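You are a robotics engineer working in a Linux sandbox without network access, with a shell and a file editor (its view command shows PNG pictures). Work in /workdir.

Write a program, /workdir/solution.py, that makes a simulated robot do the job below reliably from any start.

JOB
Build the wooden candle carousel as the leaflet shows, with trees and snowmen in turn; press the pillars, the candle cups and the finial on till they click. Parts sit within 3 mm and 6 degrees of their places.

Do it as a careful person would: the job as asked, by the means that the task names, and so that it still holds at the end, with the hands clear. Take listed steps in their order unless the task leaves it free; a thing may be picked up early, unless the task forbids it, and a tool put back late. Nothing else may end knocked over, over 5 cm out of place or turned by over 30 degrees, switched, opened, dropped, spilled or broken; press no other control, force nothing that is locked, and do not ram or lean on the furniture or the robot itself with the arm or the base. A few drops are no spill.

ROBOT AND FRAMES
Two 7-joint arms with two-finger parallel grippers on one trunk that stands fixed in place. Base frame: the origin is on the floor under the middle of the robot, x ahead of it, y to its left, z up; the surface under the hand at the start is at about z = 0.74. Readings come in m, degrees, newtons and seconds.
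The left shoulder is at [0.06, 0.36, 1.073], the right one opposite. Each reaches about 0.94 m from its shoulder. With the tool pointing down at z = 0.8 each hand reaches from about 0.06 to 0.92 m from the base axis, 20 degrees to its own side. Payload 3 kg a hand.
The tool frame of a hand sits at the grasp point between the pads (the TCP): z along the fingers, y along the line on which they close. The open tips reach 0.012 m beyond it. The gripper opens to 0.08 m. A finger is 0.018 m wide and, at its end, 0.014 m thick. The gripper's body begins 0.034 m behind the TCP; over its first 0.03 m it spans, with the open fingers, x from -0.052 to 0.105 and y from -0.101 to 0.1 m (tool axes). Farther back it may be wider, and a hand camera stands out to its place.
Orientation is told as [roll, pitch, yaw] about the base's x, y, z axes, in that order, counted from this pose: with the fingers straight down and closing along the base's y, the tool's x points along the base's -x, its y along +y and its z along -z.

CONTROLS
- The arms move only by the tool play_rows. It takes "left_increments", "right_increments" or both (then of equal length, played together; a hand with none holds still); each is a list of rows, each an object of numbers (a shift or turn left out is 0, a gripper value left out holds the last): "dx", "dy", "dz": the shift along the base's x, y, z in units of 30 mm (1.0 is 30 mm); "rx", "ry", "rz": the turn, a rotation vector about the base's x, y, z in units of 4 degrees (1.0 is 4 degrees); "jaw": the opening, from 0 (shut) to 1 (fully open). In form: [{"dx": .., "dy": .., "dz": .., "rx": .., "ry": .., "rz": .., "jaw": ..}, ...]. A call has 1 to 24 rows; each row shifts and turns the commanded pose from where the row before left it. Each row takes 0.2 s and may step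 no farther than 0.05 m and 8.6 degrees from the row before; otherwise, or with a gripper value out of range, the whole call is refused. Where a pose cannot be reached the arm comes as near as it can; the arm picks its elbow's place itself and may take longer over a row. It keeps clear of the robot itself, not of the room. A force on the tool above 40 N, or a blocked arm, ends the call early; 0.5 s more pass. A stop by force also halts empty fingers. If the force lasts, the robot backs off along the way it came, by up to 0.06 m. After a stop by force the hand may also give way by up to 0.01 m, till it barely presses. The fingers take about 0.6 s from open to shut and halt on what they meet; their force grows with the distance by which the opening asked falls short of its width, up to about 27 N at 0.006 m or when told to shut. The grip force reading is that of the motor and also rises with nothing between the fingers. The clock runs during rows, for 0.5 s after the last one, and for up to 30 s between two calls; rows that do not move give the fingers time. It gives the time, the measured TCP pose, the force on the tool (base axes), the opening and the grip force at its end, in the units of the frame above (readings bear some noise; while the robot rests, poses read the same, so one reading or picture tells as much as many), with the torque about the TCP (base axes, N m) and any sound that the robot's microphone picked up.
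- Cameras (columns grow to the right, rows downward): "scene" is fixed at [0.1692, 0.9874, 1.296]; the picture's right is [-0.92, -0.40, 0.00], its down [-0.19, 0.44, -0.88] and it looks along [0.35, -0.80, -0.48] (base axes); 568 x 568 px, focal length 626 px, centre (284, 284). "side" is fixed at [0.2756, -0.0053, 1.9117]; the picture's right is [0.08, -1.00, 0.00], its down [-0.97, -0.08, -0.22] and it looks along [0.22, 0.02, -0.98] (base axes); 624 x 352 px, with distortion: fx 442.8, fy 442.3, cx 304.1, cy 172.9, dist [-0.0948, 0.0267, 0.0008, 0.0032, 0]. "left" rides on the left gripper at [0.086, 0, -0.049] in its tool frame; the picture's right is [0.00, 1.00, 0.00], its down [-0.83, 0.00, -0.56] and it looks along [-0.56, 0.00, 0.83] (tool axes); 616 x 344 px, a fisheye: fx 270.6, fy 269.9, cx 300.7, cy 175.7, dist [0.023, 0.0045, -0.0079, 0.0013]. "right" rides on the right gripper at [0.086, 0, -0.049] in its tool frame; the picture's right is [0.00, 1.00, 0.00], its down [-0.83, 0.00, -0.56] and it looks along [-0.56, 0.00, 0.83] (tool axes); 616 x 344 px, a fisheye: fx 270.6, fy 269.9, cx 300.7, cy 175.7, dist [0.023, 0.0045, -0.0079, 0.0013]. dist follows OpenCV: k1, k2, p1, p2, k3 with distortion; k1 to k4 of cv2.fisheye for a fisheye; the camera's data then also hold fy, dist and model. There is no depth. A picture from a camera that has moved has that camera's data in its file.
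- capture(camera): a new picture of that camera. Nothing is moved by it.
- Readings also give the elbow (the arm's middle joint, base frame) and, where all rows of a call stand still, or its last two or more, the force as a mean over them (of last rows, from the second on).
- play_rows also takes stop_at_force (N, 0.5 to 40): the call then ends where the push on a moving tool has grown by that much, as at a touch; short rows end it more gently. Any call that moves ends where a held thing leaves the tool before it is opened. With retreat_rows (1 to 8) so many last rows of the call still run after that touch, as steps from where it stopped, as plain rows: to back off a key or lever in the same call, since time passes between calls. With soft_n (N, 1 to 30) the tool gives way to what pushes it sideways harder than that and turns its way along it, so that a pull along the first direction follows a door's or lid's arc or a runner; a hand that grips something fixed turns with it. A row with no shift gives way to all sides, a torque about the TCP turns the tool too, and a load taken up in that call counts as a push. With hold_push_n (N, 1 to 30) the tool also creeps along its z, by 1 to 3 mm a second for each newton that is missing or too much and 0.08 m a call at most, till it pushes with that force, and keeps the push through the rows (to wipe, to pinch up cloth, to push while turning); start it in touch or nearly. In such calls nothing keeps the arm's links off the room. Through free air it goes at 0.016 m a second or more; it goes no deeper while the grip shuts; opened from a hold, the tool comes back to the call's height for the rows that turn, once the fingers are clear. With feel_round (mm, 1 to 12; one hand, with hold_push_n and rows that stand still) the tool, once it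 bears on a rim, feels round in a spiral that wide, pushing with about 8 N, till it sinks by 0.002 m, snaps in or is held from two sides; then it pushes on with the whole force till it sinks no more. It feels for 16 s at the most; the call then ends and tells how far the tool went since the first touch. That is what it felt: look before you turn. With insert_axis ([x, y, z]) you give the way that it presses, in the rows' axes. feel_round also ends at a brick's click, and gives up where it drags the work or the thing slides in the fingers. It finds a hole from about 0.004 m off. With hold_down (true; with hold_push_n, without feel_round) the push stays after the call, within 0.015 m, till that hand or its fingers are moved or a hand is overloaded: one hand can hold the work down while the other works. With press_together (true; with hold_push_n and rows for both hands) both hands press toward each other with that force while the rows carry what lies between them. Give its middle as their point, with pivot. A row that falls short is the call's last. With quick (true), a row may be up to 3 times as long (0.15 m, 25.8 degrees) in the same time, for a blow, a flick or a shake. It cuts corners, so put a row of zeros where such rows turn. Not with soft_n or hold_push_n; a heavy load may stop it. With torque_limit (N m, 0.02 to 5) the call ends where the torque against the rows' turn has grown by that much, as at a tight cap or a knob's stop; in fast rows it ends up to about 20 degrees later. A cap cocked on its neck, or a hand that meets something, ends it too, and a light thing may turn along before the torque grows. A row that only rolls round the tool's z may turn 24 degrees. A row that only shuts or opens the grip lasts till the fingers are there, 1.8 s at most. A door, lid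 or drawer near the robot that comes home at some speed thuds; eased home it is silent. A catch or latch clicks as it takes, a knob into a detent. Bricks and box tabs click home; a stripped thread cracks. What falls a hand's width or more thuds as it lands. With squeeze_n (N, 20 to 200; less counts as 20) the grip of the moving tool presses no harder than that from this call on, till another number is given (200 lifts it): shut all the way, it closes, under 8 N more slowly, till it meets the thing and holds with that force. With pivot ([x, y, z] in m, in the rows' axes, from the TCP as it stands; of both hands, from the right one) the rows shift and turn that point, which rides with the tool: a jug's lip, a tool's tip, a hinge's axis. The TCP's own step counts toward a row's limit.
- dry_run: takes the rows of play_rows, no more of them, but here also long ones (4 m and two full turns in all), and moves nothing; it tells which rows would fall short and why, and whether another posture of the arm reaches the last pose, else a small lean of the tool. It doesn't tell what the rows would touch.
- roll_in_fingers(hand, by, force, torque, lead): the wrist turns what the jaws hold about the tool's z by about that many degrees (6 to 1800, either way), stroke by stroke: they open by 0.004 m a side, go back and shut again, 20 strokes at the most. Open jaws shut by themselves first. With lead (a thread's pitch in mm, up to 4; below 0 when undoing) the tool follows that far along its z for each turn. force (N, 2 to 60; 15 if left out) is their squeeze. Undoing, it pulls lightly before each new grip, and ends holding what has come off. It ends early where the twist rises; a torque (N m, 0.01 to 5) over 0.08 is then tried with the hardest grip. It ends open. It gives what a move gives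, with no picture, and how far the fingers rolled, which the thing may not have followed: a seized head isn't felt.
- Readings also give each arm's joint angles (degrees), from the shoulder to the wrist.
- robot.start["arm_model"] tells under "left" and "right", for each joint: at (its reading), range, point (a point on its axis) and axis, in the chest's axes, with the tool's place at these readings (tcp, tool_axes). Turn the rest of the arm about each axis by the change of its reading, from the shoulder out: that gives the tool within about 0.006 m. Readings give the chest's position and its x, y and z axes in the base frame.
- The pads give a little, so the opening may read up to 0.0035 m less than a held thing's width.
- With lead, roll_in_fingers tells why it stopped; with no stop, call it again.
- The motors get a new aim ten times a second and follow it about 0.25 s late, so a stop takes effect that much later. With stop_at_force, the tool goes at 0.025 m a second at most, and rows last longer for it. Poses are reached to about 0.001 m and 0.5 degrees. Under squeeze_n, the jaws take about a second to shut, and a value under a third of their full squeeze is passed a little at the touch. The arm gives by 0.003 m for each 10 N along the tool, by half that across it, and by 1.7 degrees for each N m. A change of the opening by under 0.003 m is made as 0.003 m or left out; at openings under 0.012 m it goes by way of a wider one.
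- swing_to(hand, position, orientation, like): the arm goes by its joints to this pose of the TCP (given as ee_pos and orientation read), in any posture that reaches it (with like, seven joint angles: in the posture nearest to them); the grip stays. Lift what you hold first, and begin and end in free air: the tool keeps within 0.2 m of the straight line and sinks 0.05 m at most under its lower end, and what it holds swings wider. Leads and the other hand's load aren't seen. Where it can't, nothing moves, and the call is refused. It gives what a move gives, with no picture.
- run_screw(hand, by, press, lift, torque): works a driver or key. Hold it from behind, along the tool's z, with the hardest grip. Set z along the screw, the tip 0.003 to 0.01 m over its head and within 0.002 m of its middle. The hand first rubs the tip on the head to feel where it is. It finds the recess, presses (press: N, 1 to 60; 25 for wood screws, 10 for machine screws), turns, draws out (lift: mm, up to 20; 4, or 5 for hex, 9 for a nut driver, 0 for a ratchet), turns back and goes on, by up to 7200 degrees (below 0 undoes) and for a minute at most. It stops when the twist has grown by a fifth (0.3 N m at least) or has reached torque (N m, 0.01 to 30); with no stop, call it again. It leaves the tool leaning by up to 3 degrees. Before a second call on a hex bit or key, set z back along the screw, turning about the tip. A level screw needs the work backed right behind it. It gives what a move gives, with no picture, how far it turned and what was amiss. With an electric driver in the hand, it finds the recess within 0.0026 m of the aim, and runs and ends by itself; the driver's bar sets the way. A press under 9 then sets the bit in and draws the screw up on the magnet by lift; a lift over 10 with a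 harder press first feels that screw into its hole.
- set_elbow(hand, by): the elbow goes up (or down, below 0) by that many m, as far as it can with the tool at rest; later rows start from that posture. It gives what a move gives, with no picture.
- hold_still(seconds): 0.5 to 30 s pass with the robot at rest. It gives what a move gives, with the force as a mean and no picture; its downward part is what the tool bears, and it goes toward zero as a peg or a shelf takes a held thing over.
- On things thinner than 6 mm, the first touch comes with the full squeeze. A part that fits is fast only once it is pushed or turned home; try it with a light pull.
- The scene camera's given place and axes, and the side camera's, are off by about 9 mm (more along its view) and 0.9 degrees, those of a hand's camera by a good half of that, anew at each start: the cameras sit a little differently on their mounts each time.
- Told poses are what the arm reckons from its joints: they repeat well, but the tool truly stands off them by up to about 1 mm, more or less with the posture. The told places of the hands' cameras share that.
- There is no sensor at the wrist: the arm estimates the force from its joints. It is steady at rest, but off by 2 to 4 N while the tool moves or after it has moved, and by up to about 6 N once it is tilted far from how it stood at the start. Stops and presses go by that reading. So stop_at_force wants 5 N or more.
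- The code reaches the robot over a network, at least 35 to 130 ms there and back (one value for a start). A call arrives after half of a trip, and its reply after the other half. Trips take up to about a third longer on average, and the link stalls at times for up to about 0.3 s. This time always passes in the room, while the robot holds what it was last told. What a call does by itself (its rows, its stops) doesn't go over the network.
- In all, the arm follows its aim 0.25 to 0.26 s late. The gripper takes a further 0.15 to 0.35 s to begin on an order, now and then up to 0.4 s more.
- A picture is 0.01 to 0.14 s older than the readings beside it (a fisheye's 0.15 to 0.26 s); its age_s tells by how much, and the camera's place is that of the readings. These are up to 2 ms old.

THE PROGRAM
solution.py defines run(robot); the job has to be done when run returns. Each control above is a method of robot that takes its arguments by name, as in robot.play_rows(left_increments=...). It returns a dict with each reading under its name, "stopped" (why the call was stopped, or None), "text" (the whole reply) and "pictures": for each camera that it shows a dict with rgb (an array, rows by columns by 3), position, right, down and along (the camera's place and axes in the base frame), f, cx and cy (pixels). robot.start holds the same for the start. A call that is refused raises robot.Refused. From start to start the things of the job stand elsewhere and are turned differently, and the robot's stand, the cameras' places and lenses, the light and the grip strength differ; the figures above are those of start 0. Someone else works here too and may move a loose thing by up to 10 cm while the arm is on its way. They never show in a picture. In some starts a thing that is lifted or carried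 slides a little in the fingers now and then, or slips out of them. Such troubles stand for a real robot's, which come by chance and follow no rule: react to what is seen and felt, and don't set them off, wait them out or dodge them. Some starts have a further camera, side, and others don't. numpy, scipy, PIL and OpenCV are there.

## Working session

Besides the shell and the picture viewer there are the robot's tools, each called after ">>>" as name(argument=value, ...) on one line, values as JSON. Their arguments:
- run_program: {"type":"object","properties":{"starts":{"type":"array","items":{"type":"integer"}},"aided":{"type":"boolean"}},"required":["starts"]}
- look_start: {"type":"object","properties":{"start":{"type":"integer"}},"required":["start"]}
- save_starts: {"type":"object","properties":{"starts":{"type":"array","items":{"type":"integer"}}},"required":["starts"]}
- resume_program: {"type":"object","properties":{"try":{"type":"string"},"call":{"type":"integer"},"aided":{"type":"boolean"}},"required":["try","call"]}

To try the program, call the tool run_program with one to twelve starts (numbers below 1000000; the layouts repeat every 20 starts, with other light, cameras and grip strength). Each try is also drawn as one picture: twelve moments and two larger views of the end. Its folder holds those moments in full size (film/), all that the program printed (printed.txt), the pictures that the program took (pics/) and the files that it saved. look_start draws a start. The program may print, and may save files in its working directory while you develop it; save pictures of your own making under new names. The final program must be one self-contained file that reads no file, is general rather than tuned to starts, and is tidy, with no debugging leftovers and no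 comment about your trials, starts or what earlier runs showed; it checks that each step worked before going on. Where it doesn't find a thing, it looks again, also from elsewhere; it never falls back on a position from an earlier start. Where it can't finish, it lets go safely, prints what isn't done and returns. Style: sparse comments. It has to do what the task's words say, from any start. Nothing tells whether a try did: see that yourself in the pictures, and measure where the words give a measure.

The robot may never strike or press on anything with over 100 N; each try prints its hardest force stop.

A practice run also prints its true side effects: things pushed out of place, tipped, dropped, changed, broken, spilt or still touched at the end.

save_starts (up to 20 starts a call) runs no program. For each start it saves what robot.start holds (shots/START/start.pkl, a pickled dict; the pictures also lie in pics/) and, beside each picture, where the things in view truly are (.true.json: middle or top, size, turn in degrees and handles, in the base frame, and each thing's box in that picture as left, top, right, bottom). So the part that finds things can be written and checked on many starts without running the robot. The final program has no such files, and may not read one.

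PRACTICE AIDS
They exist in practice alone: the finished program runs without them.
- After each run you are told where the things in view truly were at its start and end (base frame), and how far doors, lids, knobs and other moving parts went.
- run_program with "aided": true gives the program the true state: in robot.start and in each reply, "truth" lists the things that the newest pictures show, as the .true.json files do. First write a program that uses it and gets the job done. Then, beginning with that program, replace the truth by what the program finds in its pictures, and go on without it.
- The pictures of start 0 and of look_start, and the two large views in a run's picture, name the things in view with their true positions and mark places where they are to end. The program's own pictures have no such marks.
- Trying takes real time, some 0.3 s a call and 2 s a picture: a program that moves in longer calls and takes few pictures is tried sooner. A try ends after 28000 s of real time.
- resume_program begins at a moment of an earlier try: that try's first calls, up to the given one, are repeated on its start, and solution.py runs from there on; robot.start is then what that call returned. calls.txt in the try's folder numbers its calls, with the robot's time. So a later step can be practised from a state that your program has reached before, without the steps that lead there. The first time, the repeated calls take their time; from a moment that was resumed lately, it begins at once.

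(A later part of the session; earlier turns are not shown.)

```bash
cd /workdir && ls && wc -l src/* && cat src/a_head.py src/b_shapes.py
```

```text
_all.py
cal7.pkl
cal7_left.npy
cal7_right.npy
cam.py
colsamples.pkl
crop.py
dev.py
m1.py
m2.py
m3.py
m4.py
mont.py
mounts6.pkl
off.py
pics
runs
shots
solution.py
src
start0
t1.py
t2.py
t3.py
t4.py
t5.py
t6.py
t7.py
t8.py
tr.py
v
xlib.py
   40 src/a_head.py
  298 src/b_shapes.py
  295 src/c_vision.py
  275 src/d_arm.py
  908 total
"""Builds the wooden candle carousel with two arms and their hand cameras."""
import itertools

import cv2
import numpy as np
from scipy.spatial.transform import Rotation

MM = 0.001
EYE = np.eye(3)
UP = EYE[2]


def unit(v):
    return v / (np.linalg.norm(v, axis=-1, keepdims=True) + 1e-12)


def heading(degrees):
    return np.array([np.cos(np.radians(degrees)), np.sin(np.radians(degrees)), 0.0])


def bearing(v):
    return float(np.degrees(np.arctan2(v[1], v[0])))


def wrap(angle, period=360.0):
    return (angle + period / 2) % period - period / 2


def turn(vector):
    return Rotation.from_rotvec(vector).as_matrix()


def spin(degrees):
    return turn(UP * np.radians(degrees))


def apart(a, b):
    return float(np.hypot(a[0] - b[0], a[1] - b[1]))


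# ---------------------------------------------------------------- shapes (mm)

TABLE, WOOD, WALNUT, BRASS, RED, GREEN, WHITE, BLACK = range(8)


class Lathe:
    """A turned body: (radius, height[, colour]) from the middle of its foot round to its top."""

    def __init__(self, colour, points, at=(0, 0, 0)):
        points = [(0, points[0][1])] + list(points) + [(0, points[-1][1])]
        self.colours = np.array([p[2] if len(p) > 2 else colour for p in points[1:]])
        self.profile = np.array([p[:2] for p in points], float) * MM
        self.at = np.array(at, float) * MM
        step = np.diff(self.profile, axis=0)
        self.lengths = np.linalg.norm(step, axis=1)
        self.normals = unit(step[:, ::-1] * (1, -1))
        self.radius = self.profile[:, 0].max()
        self.low, self.high = self.profile[:, 1].min(), self.profile[:, 1].max()
        self.girth = np.full(int((self.high - self.low) / (0.1 * MM)) + 3, -1.0)
        for a, b in zip(self.profile, self.profile[1:]):
            r, z = np.linspace(a, b, 2 + int(abs(b[1] - a[1]) / (0.05 * MM))).T
            np.maximum.at(self.girth, self._level(z), r)

    def _level(self, z):
        return np.clip(((z - self.low) / (0.1 * MM) + 1).astype(int), 0, len(self.girth) - 1)

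    def hides(self, points, eye):
        centre = self.at + UP * (self.low + self.high) / 2
        size = np.hypot(self.radius, (self.high - self.low) / 2)
        rays = unit(eye - points)
        middle = ((centre - points) * rays).sum(1)
        half = size ** 2 - ((centre - points) ** 2).sum(1) + middle ** 2
        half = np.sqrt(np.maximum(half, 0))
        near = np.flatnonzero((half > 0) & (middle + half > MM))
        hidden = np.zeros(len(points), bool)
        first = np.maximum(middle[near] - half[near], 0.8 * MM)
        t = first[:, None] + (middle[near] + half[near] - first)[:, None] * np.linspace(0, 1, 40) ** 1.4
        q = (points[near] - self.at)[:, None] + rays[near, None] * t[..., None]
        hidden[near] = (np.hypot(q[..., 0], q[..., 1]) < self.girth[self._level(q[..., 2])] - 0.15 * MM).any(1)
        return hidden

    def outline(self, eye, step):
        """Rows of point, tangent, outward normal and colour along the edges that face the eye."""
        eye = eye - self.at
        rho, toward = np.hypot(eye[0], eye[1]) + 1e-9, np.arctan2(eye[1], eye[0])
        slope = self.normals[:, 0] * rho
        lead = self.normals[:, 1] * eye[2] - (self.normals * self.profile[:-1]).sum(1)
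        rows = []
        for j, (n, (r, z)) in enumerate(zip(self.normals, self.profile)):
            if slope[j] > abs(lead[j]):
                count = max(1, int(self.lengths[j] / step))
                rz = self.profile[j] + np.outer((np.arange(count) + 0.5) / count, self.profile[j + 1] - self.profile[j])
                for angle in np.arccos(-lead[j] / slope[j]) * np.array([1, -1]):
                    rows.append(np.c_[rz, np.tile([angle, 0, *n, self.colours[j]], (count, 1))])
            if j and r > 0:
                count = max(8, int(2 * np.pi * r / step))
                angle = (np.arange(count) + 0.5) / count * 2 * np.pi
                before, after = (slope[k] * np.cos(angle) + lead[k] > 0 for k in (j - 1, j))
                m = self.normals[j - 1]
                rim = (before != after) & (m[0] * n[1] > m[1] * n[0])
                crease = before & after & (m @ n < 0.8 or self.colours[j] != self.colours[j - 1])
                colour = np.where(after, self.colours[j], self.colours[j - 1])
                colour = np.where(rim, colour, -1)
                rows.append(np.c_[np.tile([r, z], (count, 1)), angle, np.tile([1, *unit(m + n)], (count, 1)),
                                  colour][rim | crease])
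        r, z, angle, ring, nr, nz, colour = np.vstack(rows).T
        c, s = np.cos(angle + toward), np.sin(angle + toward)
        tangent = np.where(ring[:, None] > 0, np.c_[-s, c, 0 * c], np.c_[-nz * c, -nz * s, nr])
        return np.c_[self.at + np.c_[r * c, r * s, z], tangent, nr * c, nr * s, nz, colour]


class Plate:
    """A thin flat convex piece, given by its corners; sides picks the edges that show."""

    def __init__(self, colour, corners, sides=slice(None)):
        self.colour, self.corners, self.sides = colour, np.array(corners, float) * MM, sides

    def hides(self, points, eye):
        a = self.corners
        normal = unit(np.cross(a[1] - a[0], a[2] - a[0]))
        rays = unit(eye - points)
        t = (a[0] - points) @ normal / (rays @ normal + 1e-12)
        inward = np.cross(normal, np.roll(a, -1, 0) - a)
        inside = ((points + rays * t[:, None]) @ inward.T > (a * inward).sum(1)).all(1)
        return inside & (t > 2 * MM) & (t < np.linalg.norm(eye - points, axis=1))

    def outline(self, eye, step):
        rows = []
        for a, b in list(zip(self.corners, np.roll(self.corners, -1, 0)))[self.sides]:
            count = max(1, int(np.linalg.norm(b - a) / step / 2))
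            along, out = unit(b - a), a - self.corners.mean(0)
            out = unit(out - along * (out @ along))
            points = a + np.outer((np.arange(count) + 0.5) / count, b - a)
            rows.append(np.c_[points, np.tile([*along, *out, self.colour], (count, 1))])
        return np.vstack(rows)


def ball(centre, radius, low, high, colour):
    angles = np.linspace(np.arcsin((low - centre) / radius), np.arcsin((high - centre) / radius), 7)
    return [(radius * np.cos(a), centre + radius * np.sin(a), colour) for a in angles]


def peg(colour, radius, height, at):
    return Lathe(colour, [(radius, 0), (radius, height - 1), (radius - 1, height)], at)


def ring(radius, z, count=8, phase=0.0):
    return np.array([radius * heading(phase + 360 * k / count) + z * UP for k in range(count)])


def stem(low, high, count=4):
    return np.outer(np.linspace(low, high, count), UP)


def blade(angle):
    side = [(17, 4.8), (85, 20), (96, 14), (100, 0), (96, -14), (85, -20), (17, -4.8)]
    return Plate(WOOD, np.array([(r, 0.92 * w, 11.4 + 0.39 * w) for r, w in side]) @ spin(angle).T, slice(6))


def slab(x, y, z):
    return np.array([(x[0], y[0], z), (x[1], y[0], z), (x[1], y[1], z), (x[0], y[1], z)], float)


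def board(across, up):
    return np.array([(0.5 * v, u, 4 + 0.866 * v) for u in across for v in up])


class Shape:
    """pieces give the edges; marks are (colour, weight, points) by which the thing is spotted."""

    def __init__(self, count, pieces, marks, radius, height, period=0):
        self.count, self.pieces, self.period = count, pieces, period
        self.marks = [(colour, weight, np.array(points, float) * MM) for colour, weight, points in marks]
        self.radius, self.height = radius * MM, height * MM

    def rests(self):
        """The other ways it can lie on a table, as (tip angle, height of the middle of its foot)."""
        lathes = [p for p in self.pieces if isinstance(p, Lathe) and not p.at[:2].any()]
        volume = [(p.low + np.arange(len(p.girth)) * 0.1 * MM, np.maximum(p.girth, 0) ** 2) for p in lathes]
        centre = np.array([0, np.average(*np.hstack(volume)[:1], weights=np.hstack(volume)[1])])
        points = np.vstack([p.profile for p in lathes])
        hull = cv2.convexHull(np.float32(np.vstack([points, points * (-1, 1)]) / MM))[:, 0] * MM
        found = []
        for a, b in zip(hull, np.roll(hull, -1, 0)):
            along = unit(b - a)
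            out = along[::-1] * (1, -1)
            out *= np.sign(out @ (a - centre))
            if out[0] > -0.01 and out[1] > -0.99 and min((centre - a) @ along, (b - centre) @ along) > 1.5 * MM:
                found.append((np.arctan2(out[0], -out[1]), float(out @ a)))
        return found


BASE_TOP, DISC_TOP, SHOULDER = 21.3, 8, 115.1
CUP_RING, PILLAR_RING, FIGURE_RING = 88, 66, 32
RACK_SLOTS = np.array([(x, y, 7.3) for x in (-32, 32) for y in (-90, -30, 30, 90)]) * MM

SHAPES = {
    'base': Shape(
        1, [Lathe(WALNUT, [(108, BASE_TOP - 10), (108, BASE_TOP - 4), (104, BASE_TOP)]),
            Lathe(BRASS, [(12, 0), (12, 3), (2.5, 3), (2.5, 20), (1.5, 21)], (0, 0, BASE_TOP))]
        + [peg(BRASS, 2.75, 9.5, p) for p in ring(CUP_RING, BASE_TOP, 4)]
        + [peg(WOOD, 2.75, 10, p) for p in ring(PILLAR_RING, BASE_TOP, 4, 45)],
        [(WALNUT, 0.7, ring(98, 21, 20)), (WALNUT, 0.3, ring(60, 21)), (WALNUT, -0.7, ring(120, 15, 20))],
        108, 43, period=90),
    'turntable': Shape(
        1, [Lathe(WOOD, [(47, 0), (47, DISC_TOP)]),
            Lathe(WOOD, [(8.75, DISC_TOP), (8.75, 21.5), (5, 27), (5, 147), (2.4, 147), (2.4, 189.5, BLACK),
                         (1.4, 190.5, BLACK)])]
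        + [peg(WOOD, 2.8, 10, p) for p in ring(FIGURE_RING, DISC_TOP, 4)],
        [(WOOD, 0.7, ring(39, 8, 12)), (WOOD, 0.3, stem(20, 100)), (WOOD, -0.7, ring(57, 6, 12))],
        47, 191, period=90),
    'tree': Shape(
        2, [Lathe(GREEN, [(10.1, 0, WOOD), (10.1, 14.8, WOOD), (12.4, 14.8), (8.8, 26.6), (11.4, 26.6), (6.4, 38.5),
                          (9.4, 38.5), (3.8, 50.7), (6.1, 50.7), (0.2, 62.4)])],
        [(GREEN, 1, stem(22, 50))], 12.4, 62.4),
    'snowman': Shape(
        2, [Lathe(WHITE, [(10.1, 0), *ball(13.8, 11.9, 7.5, 23.4, WHITE), *ball(30.5, 9.8, 24, 37.7, WHITE),
                          (7.5, 37.9, RED), (7.5, 41.7, RED), (7.8, 44.2), (7, 47.6), (5, 50.2), (9, 50.2, BLACK),
                          (9, 51.4, BLACK), (5.4, 51.4, BLACK), (5.4, 60.6, BLACK)])],
        [(BLACK, 0.6, stem(52, 58, 3)), (WHITE, 0.6, stem(8, 28)), (BLACK, -0.5, ring(22, 55))], 11.9, 60.6),
    'pillar': Shape(
        4, [Lathe(WOOD, [(10, 0), (10, 13.7), (6.8, 18.1), (6.9, 19.5), (8.9, 22, RED), (6.9, 23.4, RED), (8.5, 45.5),
                         (7, 94.3), (8.8, 96, RED), (7.1, 98.5, RED), (7.1, 100.2), (10, 105.6), (10, SHOULDER),
                         (2.9, SHOULDER), (2.9, 123.6), (1.9, 124.6)])],
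        [(WOOD, 1, stem(8, 112, 9)), (WOOD, -0.7, ring(20, 110))], 10, 124.6),
    'cup': Shape(
        4, [Lathe(BRASS, [(11, 0), (11, 12), (16, 14.8), (10.5, 15), (10.5, 27.7), (8.5, 27.7), (7.3, 26.4),
                          (7.3, 15)])],
        [(BRASS, 0.4, stem(5, 22, 3)), (BRASS, 0.6, ring(9, 15, 6)), (BRASS, -0.7, ring(27, 14))], 16, 27.7),
    'candle': Shape(
        4, [Lathe(RED, [(6.9, 0), (6.9, 55.9), (5, 59.7), (2.5, 62.7)])],
        [(RED, 1, stem(18, 55, 5))], 6.9, 67),
    'frame': Shape(
        1, [Lathe(WALNUT, [(17, 0), (17, 20), (15, 22), (6, 22), (6, 10)])]
        + [Lathe(WALNUT, [(11, 0), (11, 7), (3.75, 7), (3.75, 3)], p) for p in ring(PILLAR_RING, 0, 4)]
        + [Plate(WALNUT, slab((16, 57), (-7, 7), z) @ spin(a).T, slice(0, 4, 2))
           for a in range(0, 360, 90) for z in (0, 7)],
        [(WALNUT, 0.2, ring(11, 20, 4)), (WALNUT, 0.8, np.vstack([ring(r, 5, 4) for r in (30, 45, 58, 73)])),
         (WALNUT, -0.8, ring(50, 5, 4, 45))], 77, 22, period=90),
    'fan': Shape(
        1, [Lathe(WOOD, [(12, 0), (17, 4), (17, 18.1), (12, 21.3), (12, 33), (10.8, 34.2), (2.8, 34.2), (2.8, 25)])]
        + [blade(a) for a in range(0, 360, 45)],
        [(WOOD, 0.2, ring(9, 25, 4)), (WOOD, 0.8, np.vstack([ring(r, 12) for r in (45, 70, 88)])),
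         (WOOD, -0.8, ring(85, 12, 8, 22.5))], 100, 34.2, period=45),
    'finial': Shape(
        1, [Lathe(RED, [(8.8, 0), (8.8, 11), *ball(22.8, 10.8, 14.4, 33.3, RED), (0.2, 35.3)])],
        [(RED, 1, stem(4, 29)), (RED, -0.7, [(0, 0, -9), (0, 0, 44)])], 10.8, 35.3),
    'rack': Shape(
        1, [Plate(WOOD, slab((-55.5, 55.5), (-120, 120), z)) for z in (0, 7)]
        + [Plate(WOOD, slab((-49.5, -14), (-120, 120), 19))],
        [(WOOD, 1, [(x, y, 8) for x in (-46, 0, 46) for y in (-112, -60, 0, 60, 112)]),
         (WOOD, -0.4, [(x, y, 8) for x in (-68, 68) for y in (-112, -60, 0, 60, 112)]),
         (WOOD, -0.4, [(x, y, 8) for x in (-46, 0, 46) for y in (-131, 131)])], 132, 20, period=360),
    'leaflet': Shape(
        1, [Plate(WHITE, board((-210, 210), (0, 302))[[0, 1, 3, 2]])],
        [(WHITE, 0.6, board(np.linspace(-200, 200, 11), (8,))), (WHITE, 0.4, board((-202, 202), (50, 100, 150))),
         (WHITE, -0.5, [(-14, y, 0) for y in range(-200, 201, 40)]), (WHITE, -0.5, board((-226, 226), (8, 30)))],
        210, 266, period=360),
}


class Thing:
    """A shape at a pose: pos is the middle of its foot, rot turns its own axes into the base frame's."""

    def __init__(self, kind, pos, rot=EYE):
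        self.kind, self.shape = kind, SHAPES[kind]
        self.pos, self.rot = np.array(pos, float), np.array(rot, float)

    @property
    def axis(self):
        return self.rot[:, 2]

    @property
    def yaw(self):
        return bearing(self.rot[:, 0])

    @property
    def middle(self):
        return self.pos + self.axis * self.shape.height / 2

    @property
    def standing(self):
        return self.axis[2] > 0.9

    def world(self, points):
        return self.pos + np.asarray(points) @ self.rot.T

    def local(self, points):
        return (np.asarray(points) - self.pos) @ self.rot

    def copy(self):
        return Thing(self.kind, self.pos, self.rot)

    def move(self, shift, rot=EYE, pivot=0.0):
        self.pos, self.rot = pivot + rot @ (self.pos - pivot) + shift, rot @ self.rot

    def posts(self):
        """Upright cylinders (x, y, radius, top) that enclose it."""
        if self.kind == 'leaflet':
            rows = [(*p, 6) for p in board(range(-208, 209, 8), range(10, 314, 8))]
        elif self.kind == 'rack':
            rows = [(x, y, 20, 20) for x in (-37, -12, 12, 37) for y in range(-104, 105, 16)]
        elif self.kind == 'frame':
            rows = [(0, 0, 22, 17)] + [(*p, 7 + r // 15) for r in (26, 36, 46, 56, 66) for p in ring(r, 7, 4)]
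        elif self.kind == 'fan':
            rows = [(0, 0, 20, 101), (0, 0, 34, 12)]
        elif self.standing:
            rows = [(*p.at[:2] / MM, (p.at[2] + z) / MM, r / MM) for p in self.shape.pieces
                    for i, (r, z) in enumerate(p.profile)
                    if not any(q >= r - 0.3 * MM and (w > z or w == z and j > i) for j, (q, w) in enumerate(p.profile))]
        else:
            rows = [(0, 0, (p.low + i * 0.1 * MM) / MM, p.girth[max(i - 40, 0):i + 41].max() / MM)
                    for p in self.shape.pieces if not p.at[:2].any() for i in range(1, len(p.girth) + 38, 80)]
        rows = np.array(rows, float) * MM
        at = self.world(rows[:, :3])
        return np.c_[at[:, :2], rows[:, 3], at[:, 2] + rows[:, 3] * (not self.standing)]

    def envelope(self):
        """Points all over it."""
        points = []
        for p in self.shape.pieces:
            if isinstance(p, Lathe):
                points += [p.at + ring(r, z, 6 + int(r / 0.002)) for r, z in p.profile]
            else:
                points.append(p.outline(UP, 0.004)[:, :3])
        return self.world(np.vstack(points))

    def hides(self, points, eye):
        hidden = np.zeros(len(points), bool)
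        rays, middle = unit(points - eye), self.middle - eye
        size = np.hypot(self.shape.radius, self.shape.height / 2) + 0.1 * (self.kind == 'leaflet')
        near = np.flatnonzero(middle @ middle - (rays @ middle) ** 2 < size ** 2)
        if len(near):
            for piece in self.shape.pieces:
                hidden[near] |= piece.hides(self.local(points[near]), self.local(eye))
        return hidden
```

```bash
cd /workdir && cat src/c_vision.py
```

```text
# ---------------------------------------------------------------- seeing

# Mean and spread of each colour as log(r/g), log(g/b), log(g), relative to the table's.
COLOURS = [
    (TABLE, (0, 0, -0.02), (0.018, 0.018, 0.1)),
    (TABLE, (0.02, 0.015, -0.3), (0.03, 0.03, 0.2)),
    (WOOD, (0.33, 0.46, -0.45), (0.05, 0.05, 0.25)),
    (WOOD, (0.25, 0.38, -0.02), (0.035, 0.04, 0.15)),
    (WOOD, (0.15, 0.28, 0.24), (0.05, 0.045, 0.12)),
    (WALNUT, (0.35, 0.26, -0.46), (0.04, 0.04, 0.18)),
    (WALNUT, (0.45, 0.33, -1.1), (0.07, 0.06, 0.3)),
    (BRASS, (0.38, 1.17, -0.75), (0.07, 0.2, 0.3)),
    (BRASS, (0.28, 0.82, -0.3), (0.05, 0.1, 0.25)),
    (BRASS, (0.1, 0.6, 0.3), (0.08, 0.15, 0.25)),
    (RED, (1.15, 0.13, -1.3), (0.12, 0.06, 0.3)),
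    (RED, (0.85, 0.08, -0.75), (0.14, 0.05, 0.25)),
    (GREEN, (-0.38, 0.34, -0.6), (0.09, 0.06, 0.28)),
    (WHITE, (0.08, 0.07, 0.05), (0.03, 0.022, 0.2)),
    (WHITE, (0.05, 0.05, 0.3), (0.03, 0.025, 0.1)),
    (BLACK, (0.05, 0.0, -0.85), (0.03, 0.03, 0.28)),
]
FINGER = np.array([(x, y, z) for x in (-10, 10) for y, z in ((0, 12), (14, 12), (0, -7), (20, -8), (16, -36), (36, -36))]) * MM


def sample(image, uv, border=0.0):
    flat = uv.reshape(-1, 2).astype(np.float32)
    padded = np.pad(flat, ((0, -len(flat) % 1024 or 1024), (0, 0))).reshape(-1, 1024, 2)
    values = cv2.remap(image, padded, None, cv2.INTER_LINEAR, borderValue=border)
    return values.reshape(-1, *image.shape[2:])[:len(flat)].reshape(*uv.shape[:-1], *image.shape[2:])


class Mount:
    """How a hand camera sits off its told place: a shift and a turn in its own axes."""

    def __init__(self):
        self.error = np.zeros(6)
        self.known = False


class View:
    def __init__(self, picture, mount, tcp, tool, width, table):
        self.rgb, self.mount = picture['rgb'], mount
        self.told = np.array(picture['position'], float)
        u, _, vt = np.linalg.svd(np.array([picture['right'], picture['down'], picture['along']], float))
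        self.told_axes = u @ vt
        self.focal = np.array([picture['f'], picture['fy']])
        self.centre = np.array([picture['cx'], picture['cy']])
        self.dist = picture['dist']
        self.tcp, self.tool, self.width = tcp, tool, width
        self.place()
        self.mask_fingers()
        self._classify(table)

    def place(self):
        self.eye = self.told + self.mount.error[:3] @ self.told_axes
        self.axes = turn(self.mount.error[3:]) @ self.told_axes

    def project(self, points):
        c = (points - self.eye) @ self.axes.T
        r = np.hypot(c[..., 0], c[..., 1]) + 1e-12
        angle = np.minimum(np.arctan2(r, c[..., 2]), 1.45)
        t, k = angle * angle, self.dist
        scale = angle * (1 + t * (k[0] + t * (k[1] + t * (k[2] + t * k[3])))) / r
        return self.centre + self.focal * c[..., :2] * scale[..., None]

    def mask_fingers(self):
        rows, columns = self.rgb.shape[:2]
        mask = np.zeros((rows, columns), np.uint8)
        for side in (1, -1):
            corners = self.tcp + ((FINGER + (0, self.width / 2, 0)) * (1, side, 1)) @ self.tool.T
            cv2.fillConvexPoly(mask, cv2.convexHull(self.project(corners).round().astype(np.int32)), 1)
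        margin = 5 if self.mount.known else 41
        v, u = np.indices(mask.shape)
        self.clear = ((cv2.dilate(mask, np.ones((margin, margin), np.uint8)) == 0) & (v > 2) & (v < rows - 3)
                      & (np.hypot(u - self.centre[0], v - self.centre[1]) < 295)).astype(np.float32)

    def _classify(self, table):
        smooth = cv2.GaussianBlur(self.rgb.astype(np.float32), (0, 0), 0.6)
        log = np.log(smooth + 6)
        tone = np.dstack([log[..., 0] - log[..., 1], log[..., 1] - log[..., 2], log[..., 1]])
        uv = self.project(grid(0.008) + UP * table)
        spots = sample(tone, uv[sample(self.clear, uv) > 0.99])
        spots = spots[(spots[:, 2] > 3.6) & (np.abs(spots[:, :2]) < 0.3).all(1)]
        warmth = spots[:, 0] + spots[:, 1]
        reference = np.median(spots[warmth < np.percentile(warmth, 10) + 0.07], axis=0)
        tone -= reference
        odds = np.zeros((8, *tone.shape[:2]), np.float32)
        for colour, mean, spread in COLOURS:
            far = (((tone - np.float32(mean)) / np.float32(spread)) ** 2).sum(2)
            odds[colour] += (1 + far / 6) ** -4.5 / np.prod(spread)
        odds[WHITE] += 1e6 * (smooth.min(2) > 246) * (reference[2] < 5.52)
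        self.colours = odds / (odds.sum(0) + 0.1)
        r, g, b = np.moveaxis(smooth, 2, 0) * np.float32(150 / np.exp(reference[2]))
        self.contrast = np.dstack([(r + g + b) / 3, r - g, (r + g) / 2 - b])

    def edges(self, uv, out, colour, reach):
        """How far the likeliest edge lies from uv along out (px), and its weight."""
        t = np.arange(-reach - 2.5, reach + 0.51, 0.25)
        line = uv[:, None] + out[:, None] * t[:, None]
        along = (out[:, ::-1] * (1, -1))[:, None]
        tone = sum(sample(self.contrast, line[:, 8:] + along * k) for k in (-0.7, 0, 0.7)) / 3
        step = np.linalg.norm(tone[:, 4:] - tone[:, :-4], axis=2)
        inside = np.full(step.shape, 0.4, np.float32)
        for c in np.unique(colour[colour >= 0]):
            inside[colour == c] = sample(self.colours[c], line[colour == c, 2:-10])
        t = t[10:-2]
        peak = np.zeros(step.shape, bool)
        peak[:, 1:-1] = (step[:, 1:-1] >= step[:, 2:]) & (step[:, 1:-1] >= step[:, :-2])
        merit = np.sqrt(step) * peak * (0.5 + inside) * np.exp(-0.5 * (t / reach) ** 2)
        i, k = np.clip(merit.argmax(1), 1, len(t) - 2), np.arange(len(uv))
        a, b, c = step[k, i - 1], step[k, i], step[k, i + 1]
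        offset = t[i] + 0.25 * np.clip(0.5 * (a - c) / np.minimum(a - 2 * b + c, -1e-6), -1, 1)
        return offset, np.clip((b - 2) / 12, 0, 1) * (merit.max(1) > 0)


def grid(step, low=(0.2, -0.62), high=(1.0, 0.8)):
    x, y = np.meshgrid(np.arange(low[0], high[0], step), np.arange(low[1], high[1], step), indexing='ij')
    return np.stack([x, y, 0 * x], -1)


def votes(views, points, colour):
    """The share of that colour at the points, over the views that show them."""
    total, seen = np.zeros(points.shape[:-1]), np.zeros(points.shape[:-1])
    for view in views:
        uv = view.project(points)
        weight = sample(view.clear, uv) / (((points - view.eye) ** 2).sum(-1) + 0.01)
        total += weight * sample(view.colours[colour], uv)
        seen += weight
    return total / (seen + 0.5)


def likeness(views, shape, places, rot):
    return sum(weight * votes(views, places[..., None, :] + points @ rot.T, colour).mean(-1)
               for colour, weight, points in shape.marks)


def visible_edges(view, things, others):
    rows = []
    for thing in things:
        eye = thing.local(view.eye)
        step = max(np.linalg.norm(thing.middle - view.eye), 0.09) * 2.5 / view.focal[0]
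        local = np.vstack([p.outline(eye, step * (2 if getattr(p, 'radius', 0) > 0.05 else 1))
                           for p in thing.shape.pieces])
        rows.append(np.c_[thing.world(local[:, :3]), local[:, 3:6] @ thing.rot.T, local[:, 6:9] @ thing.rot.T,
                          local[:, 9]])
    rows = np.vstack(rows)
    rows = rows[sample(view.clear, view.project(rows[:, :3])) > 0.99]
    for thing in [*things, *others]:
        rows = rows[~thing.hides(rows[:, :3], view.eye)]
    return rows


def refine(views, things, spread, reaches=(4, 2.5, 1.5, 1.5), others=(), pivot=None, axes=EYE, mount=None):
    """Moves the things as one body till their edges lie on the pictures'; returns the share that does.

    spread: how far they may shift (mm) and turn (degrees) along axes. With mount, that is fitted too.
    """
    pivot = things[0].pos.copy() if pivot is None else np.array(pivot)
    spread = np.r_[np.array(spread[:3]) * MM, np.radians(spread[3:]), [6 * MM] * 3, [0.01] * 3]
    spread[6:] *= mount is not None
    done = np.zeros(12)
    if mount is not None:
        done[6:] = mount.error / spread[6:]
    share = 0.0
    for reach in reaches:
        blocks = []
        for view in views:
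            rows = visible_edges(view, things, others)
            if len(rows) < 3:
                continue
            points = rows[:, :3]
            uv = view.project(points)
            slope = np.stack([view.project(points + 1e-5 * e) - uv for e in EYE], -1) / 1e-5
            out = unit(np.einsum('nij,nj->ni', slope, rows[:, 3:6]))[:, ::-1] * (1, -1)
            gain = np.einsum('ni,nij->nj', out, slope)
            sign = np.where((gain * rows[:, 6:9]).sum(1) < 0, -1, 1)[:, None]
            out, gain = out * sign, gain * sign
            offset, weight = view.edges(uv, out, rows[:, 9].astype(int), reach)
            blocks.append(np.c_[offset, weight, rows[:, 9] >= 0, gain @ axes, np.cross(points - pivot, gain) @ axes,
                                -gain @ view.told_axes.T, np.cross(points - view.eye, gain) @ view.axes.T])
        if sum(map(len, blocks)) < 12:
            return 0.0
        data = np.vstack(blocks)
        offset, weight, rim, slope = data[:, 0], data[:, 1], data[:, 2] > 0, data[:, 3:] * spread
        weight = weight * np.where(rim, 1, 0.5)
        change = np.zeros(12)
        for scale in np.geomspace(reach, max(reach / 4, 0.4), 10):
            w = weight / (1 + ((slope @ change - offset) / scale) ** 2) / 0.8 ** 2
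            change = np.linalg.solve(slope.T @ (slope * w[:, None]) + np.eye(12), slope.T @ (w * offset) - done)
        share = float(np.mean(((np.abs(slope @ change - offset) < 0.9) & (weight > 0.15))[rim])) if rim.any() else 0.0
        done += change
        change *= spread
        for thing in things:
            thing.move(axes @ change[:3], turn(axes @ change[3:6]), pivot)
        pivot += axes @ change[:3]
        if mount is not None:
            mount.error += change[6:]
            for view in views:
                view.place()
    return share


def overlaps(thing, others):
    mine = thing.posts()
    for other in others:
        theirs = other.posts()
        gaps = np.linalg.norm(mine[:, None, :2] - theirs[:, :2], axis=2) - mine[:, None, 2] - theirs[:, 2]
        if gaps.min() < -6 * MM and thing.pos[2] < theirs[gaps.min(0) < -6 * MM, 3].max() - 14 * MM:
            return True
    return False


def slack(thing, shift):
    """How freely a fit may move a thing that rests on something."""
    if thing.standing:
        return shift, shift, 0.7, 0, 0, 3 * bool(thing.shape.period)
    return shift, shift, 1, 3, 3, 8


def best_yaw(views, thing):
    """Turns a disc with pegs to where its pegs show."""
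    pegs = np.array([p.at + UP * z * MM for p in thing.shape.pieces if p.at[:2].any() for z in (4, 7)])
    scores = []
    for yaw in range(0, 90, 2):
        points = thing.pos + pegs @ spin(yaw).T
        score = 0.0
        for view in views:
            side = unit(np.cross(points - view.eye, UP)) * 6 * MM
            uv = view.project(np.array([points, points + side, points - side]))
            tone = sample(view.contrast, uv)
            both = np.sqrt(np.maximum(((tone[0] - tone[1]) * (tone[0] - tone[2])).sum(1), 0))
            score += (np.minimum(both, 30) * sample(view.clear, uv).min(0)).sum()
        scores.append(score)
    thing.rot = spin(2 * np.argmax(scores))


def candidates(views, kind, level, rests, area):
    """Likely poses of a kind on a level surface, as (score, thing), best first."""
    shape = SHAPES[kind]
    cell = 8 * MM if shape.radius > 0.04 else 4 * MM
    places = grid(cell, *area).reshape(-1, 3)
    colour, _, points = shape.marks[0]
    key = points.mean(0)
    found = []
    for tip, lift in rests:
        tipped = turn([0, tip, 0])
        period = 360 if 0.1 < tip < 3 else shape.period * (kind not in ('base', 'turntable'))
        yaws = range(-24, 25, 3) if kind == 'leaflet' else np.arange(0, period or 1, 15 if period == 360 else 6)
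        spots = places + UP * (level + lift + (tipped @ key)[2])
        strength = votes(views, spots, colour)
        if kind == 'leaflet':
            strength *= votes(views, spots - (0.025, 0, 0.01), TABLE)
        order = np.argsort(-strength)[:min(int((strength > 0.25).sum()), 2500)]
        for yaw in yaws if len(order) else ():
            rot = spin(yaw) @ tipped
            feet = spots[order] - rot @ key
            scores = likeness(views, shape, feet, rot)
            found += [(scores[i], feet[i], rot) for i in np.argsort(-scores)[:300] if scores[i] > 0.2]
    kept = []
    for score, foot, rot in sorted(found, key=lambda f: -f[0]):
        thing = Thing(kind, foot, rot)
        if all(apart(thing.middle, k.middle) > min(1.3 * shape.radius, 0.04) or thing.axis @ k.axis < 0.5
               for _, k in kept):
            kept.append((score, thing))
            if len(kept) >= 6 + 2 * shape.count:
                break
    return kept


def confirm(views, thing, others, shift=3):
    """Fits the thing to the pictures; returns how well edges and colours then agree (0 to 1)."""
    reaches = (7, 4, 2.5, 1.5, 1.5) if thing.shape.radius > 0.04 else (4, 2.5, 1.5, 1.5)
    if thing.kind in ('base', 'turntable') and thing.standing and shift > 3:
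        refine(views, [thing], (shift, shift, 0.7, 0, 0, 0), reaches[:3], others)
        best_yaw(views, thing)
    share = refine(views, [thing], slack(thing, shift), reaches, others, thing.middle)
    return share * agreement(views, thing, others)


def agreement(views, thing, others):
    """The share of the thing's open marks that show their colour."""
    total = seen = 0.0
    for view in views:
        for colour, weight, points in thing.shape.marks:
            if weight > 0:
                points = thing.world(points)
                uv = view.project(points)
                shown = sample(view.clear, uv) / (((points - view.eye) ** 2).sum(-1) + 0.01)
                for other in others:
                    shown[other.hides(points, view.eye)] = 0
                total += weight * (shown * sample(view.colours[colour], uv)).mean()
                seen += weight * shown.mean()
    return total / (seen + 0.3)
```

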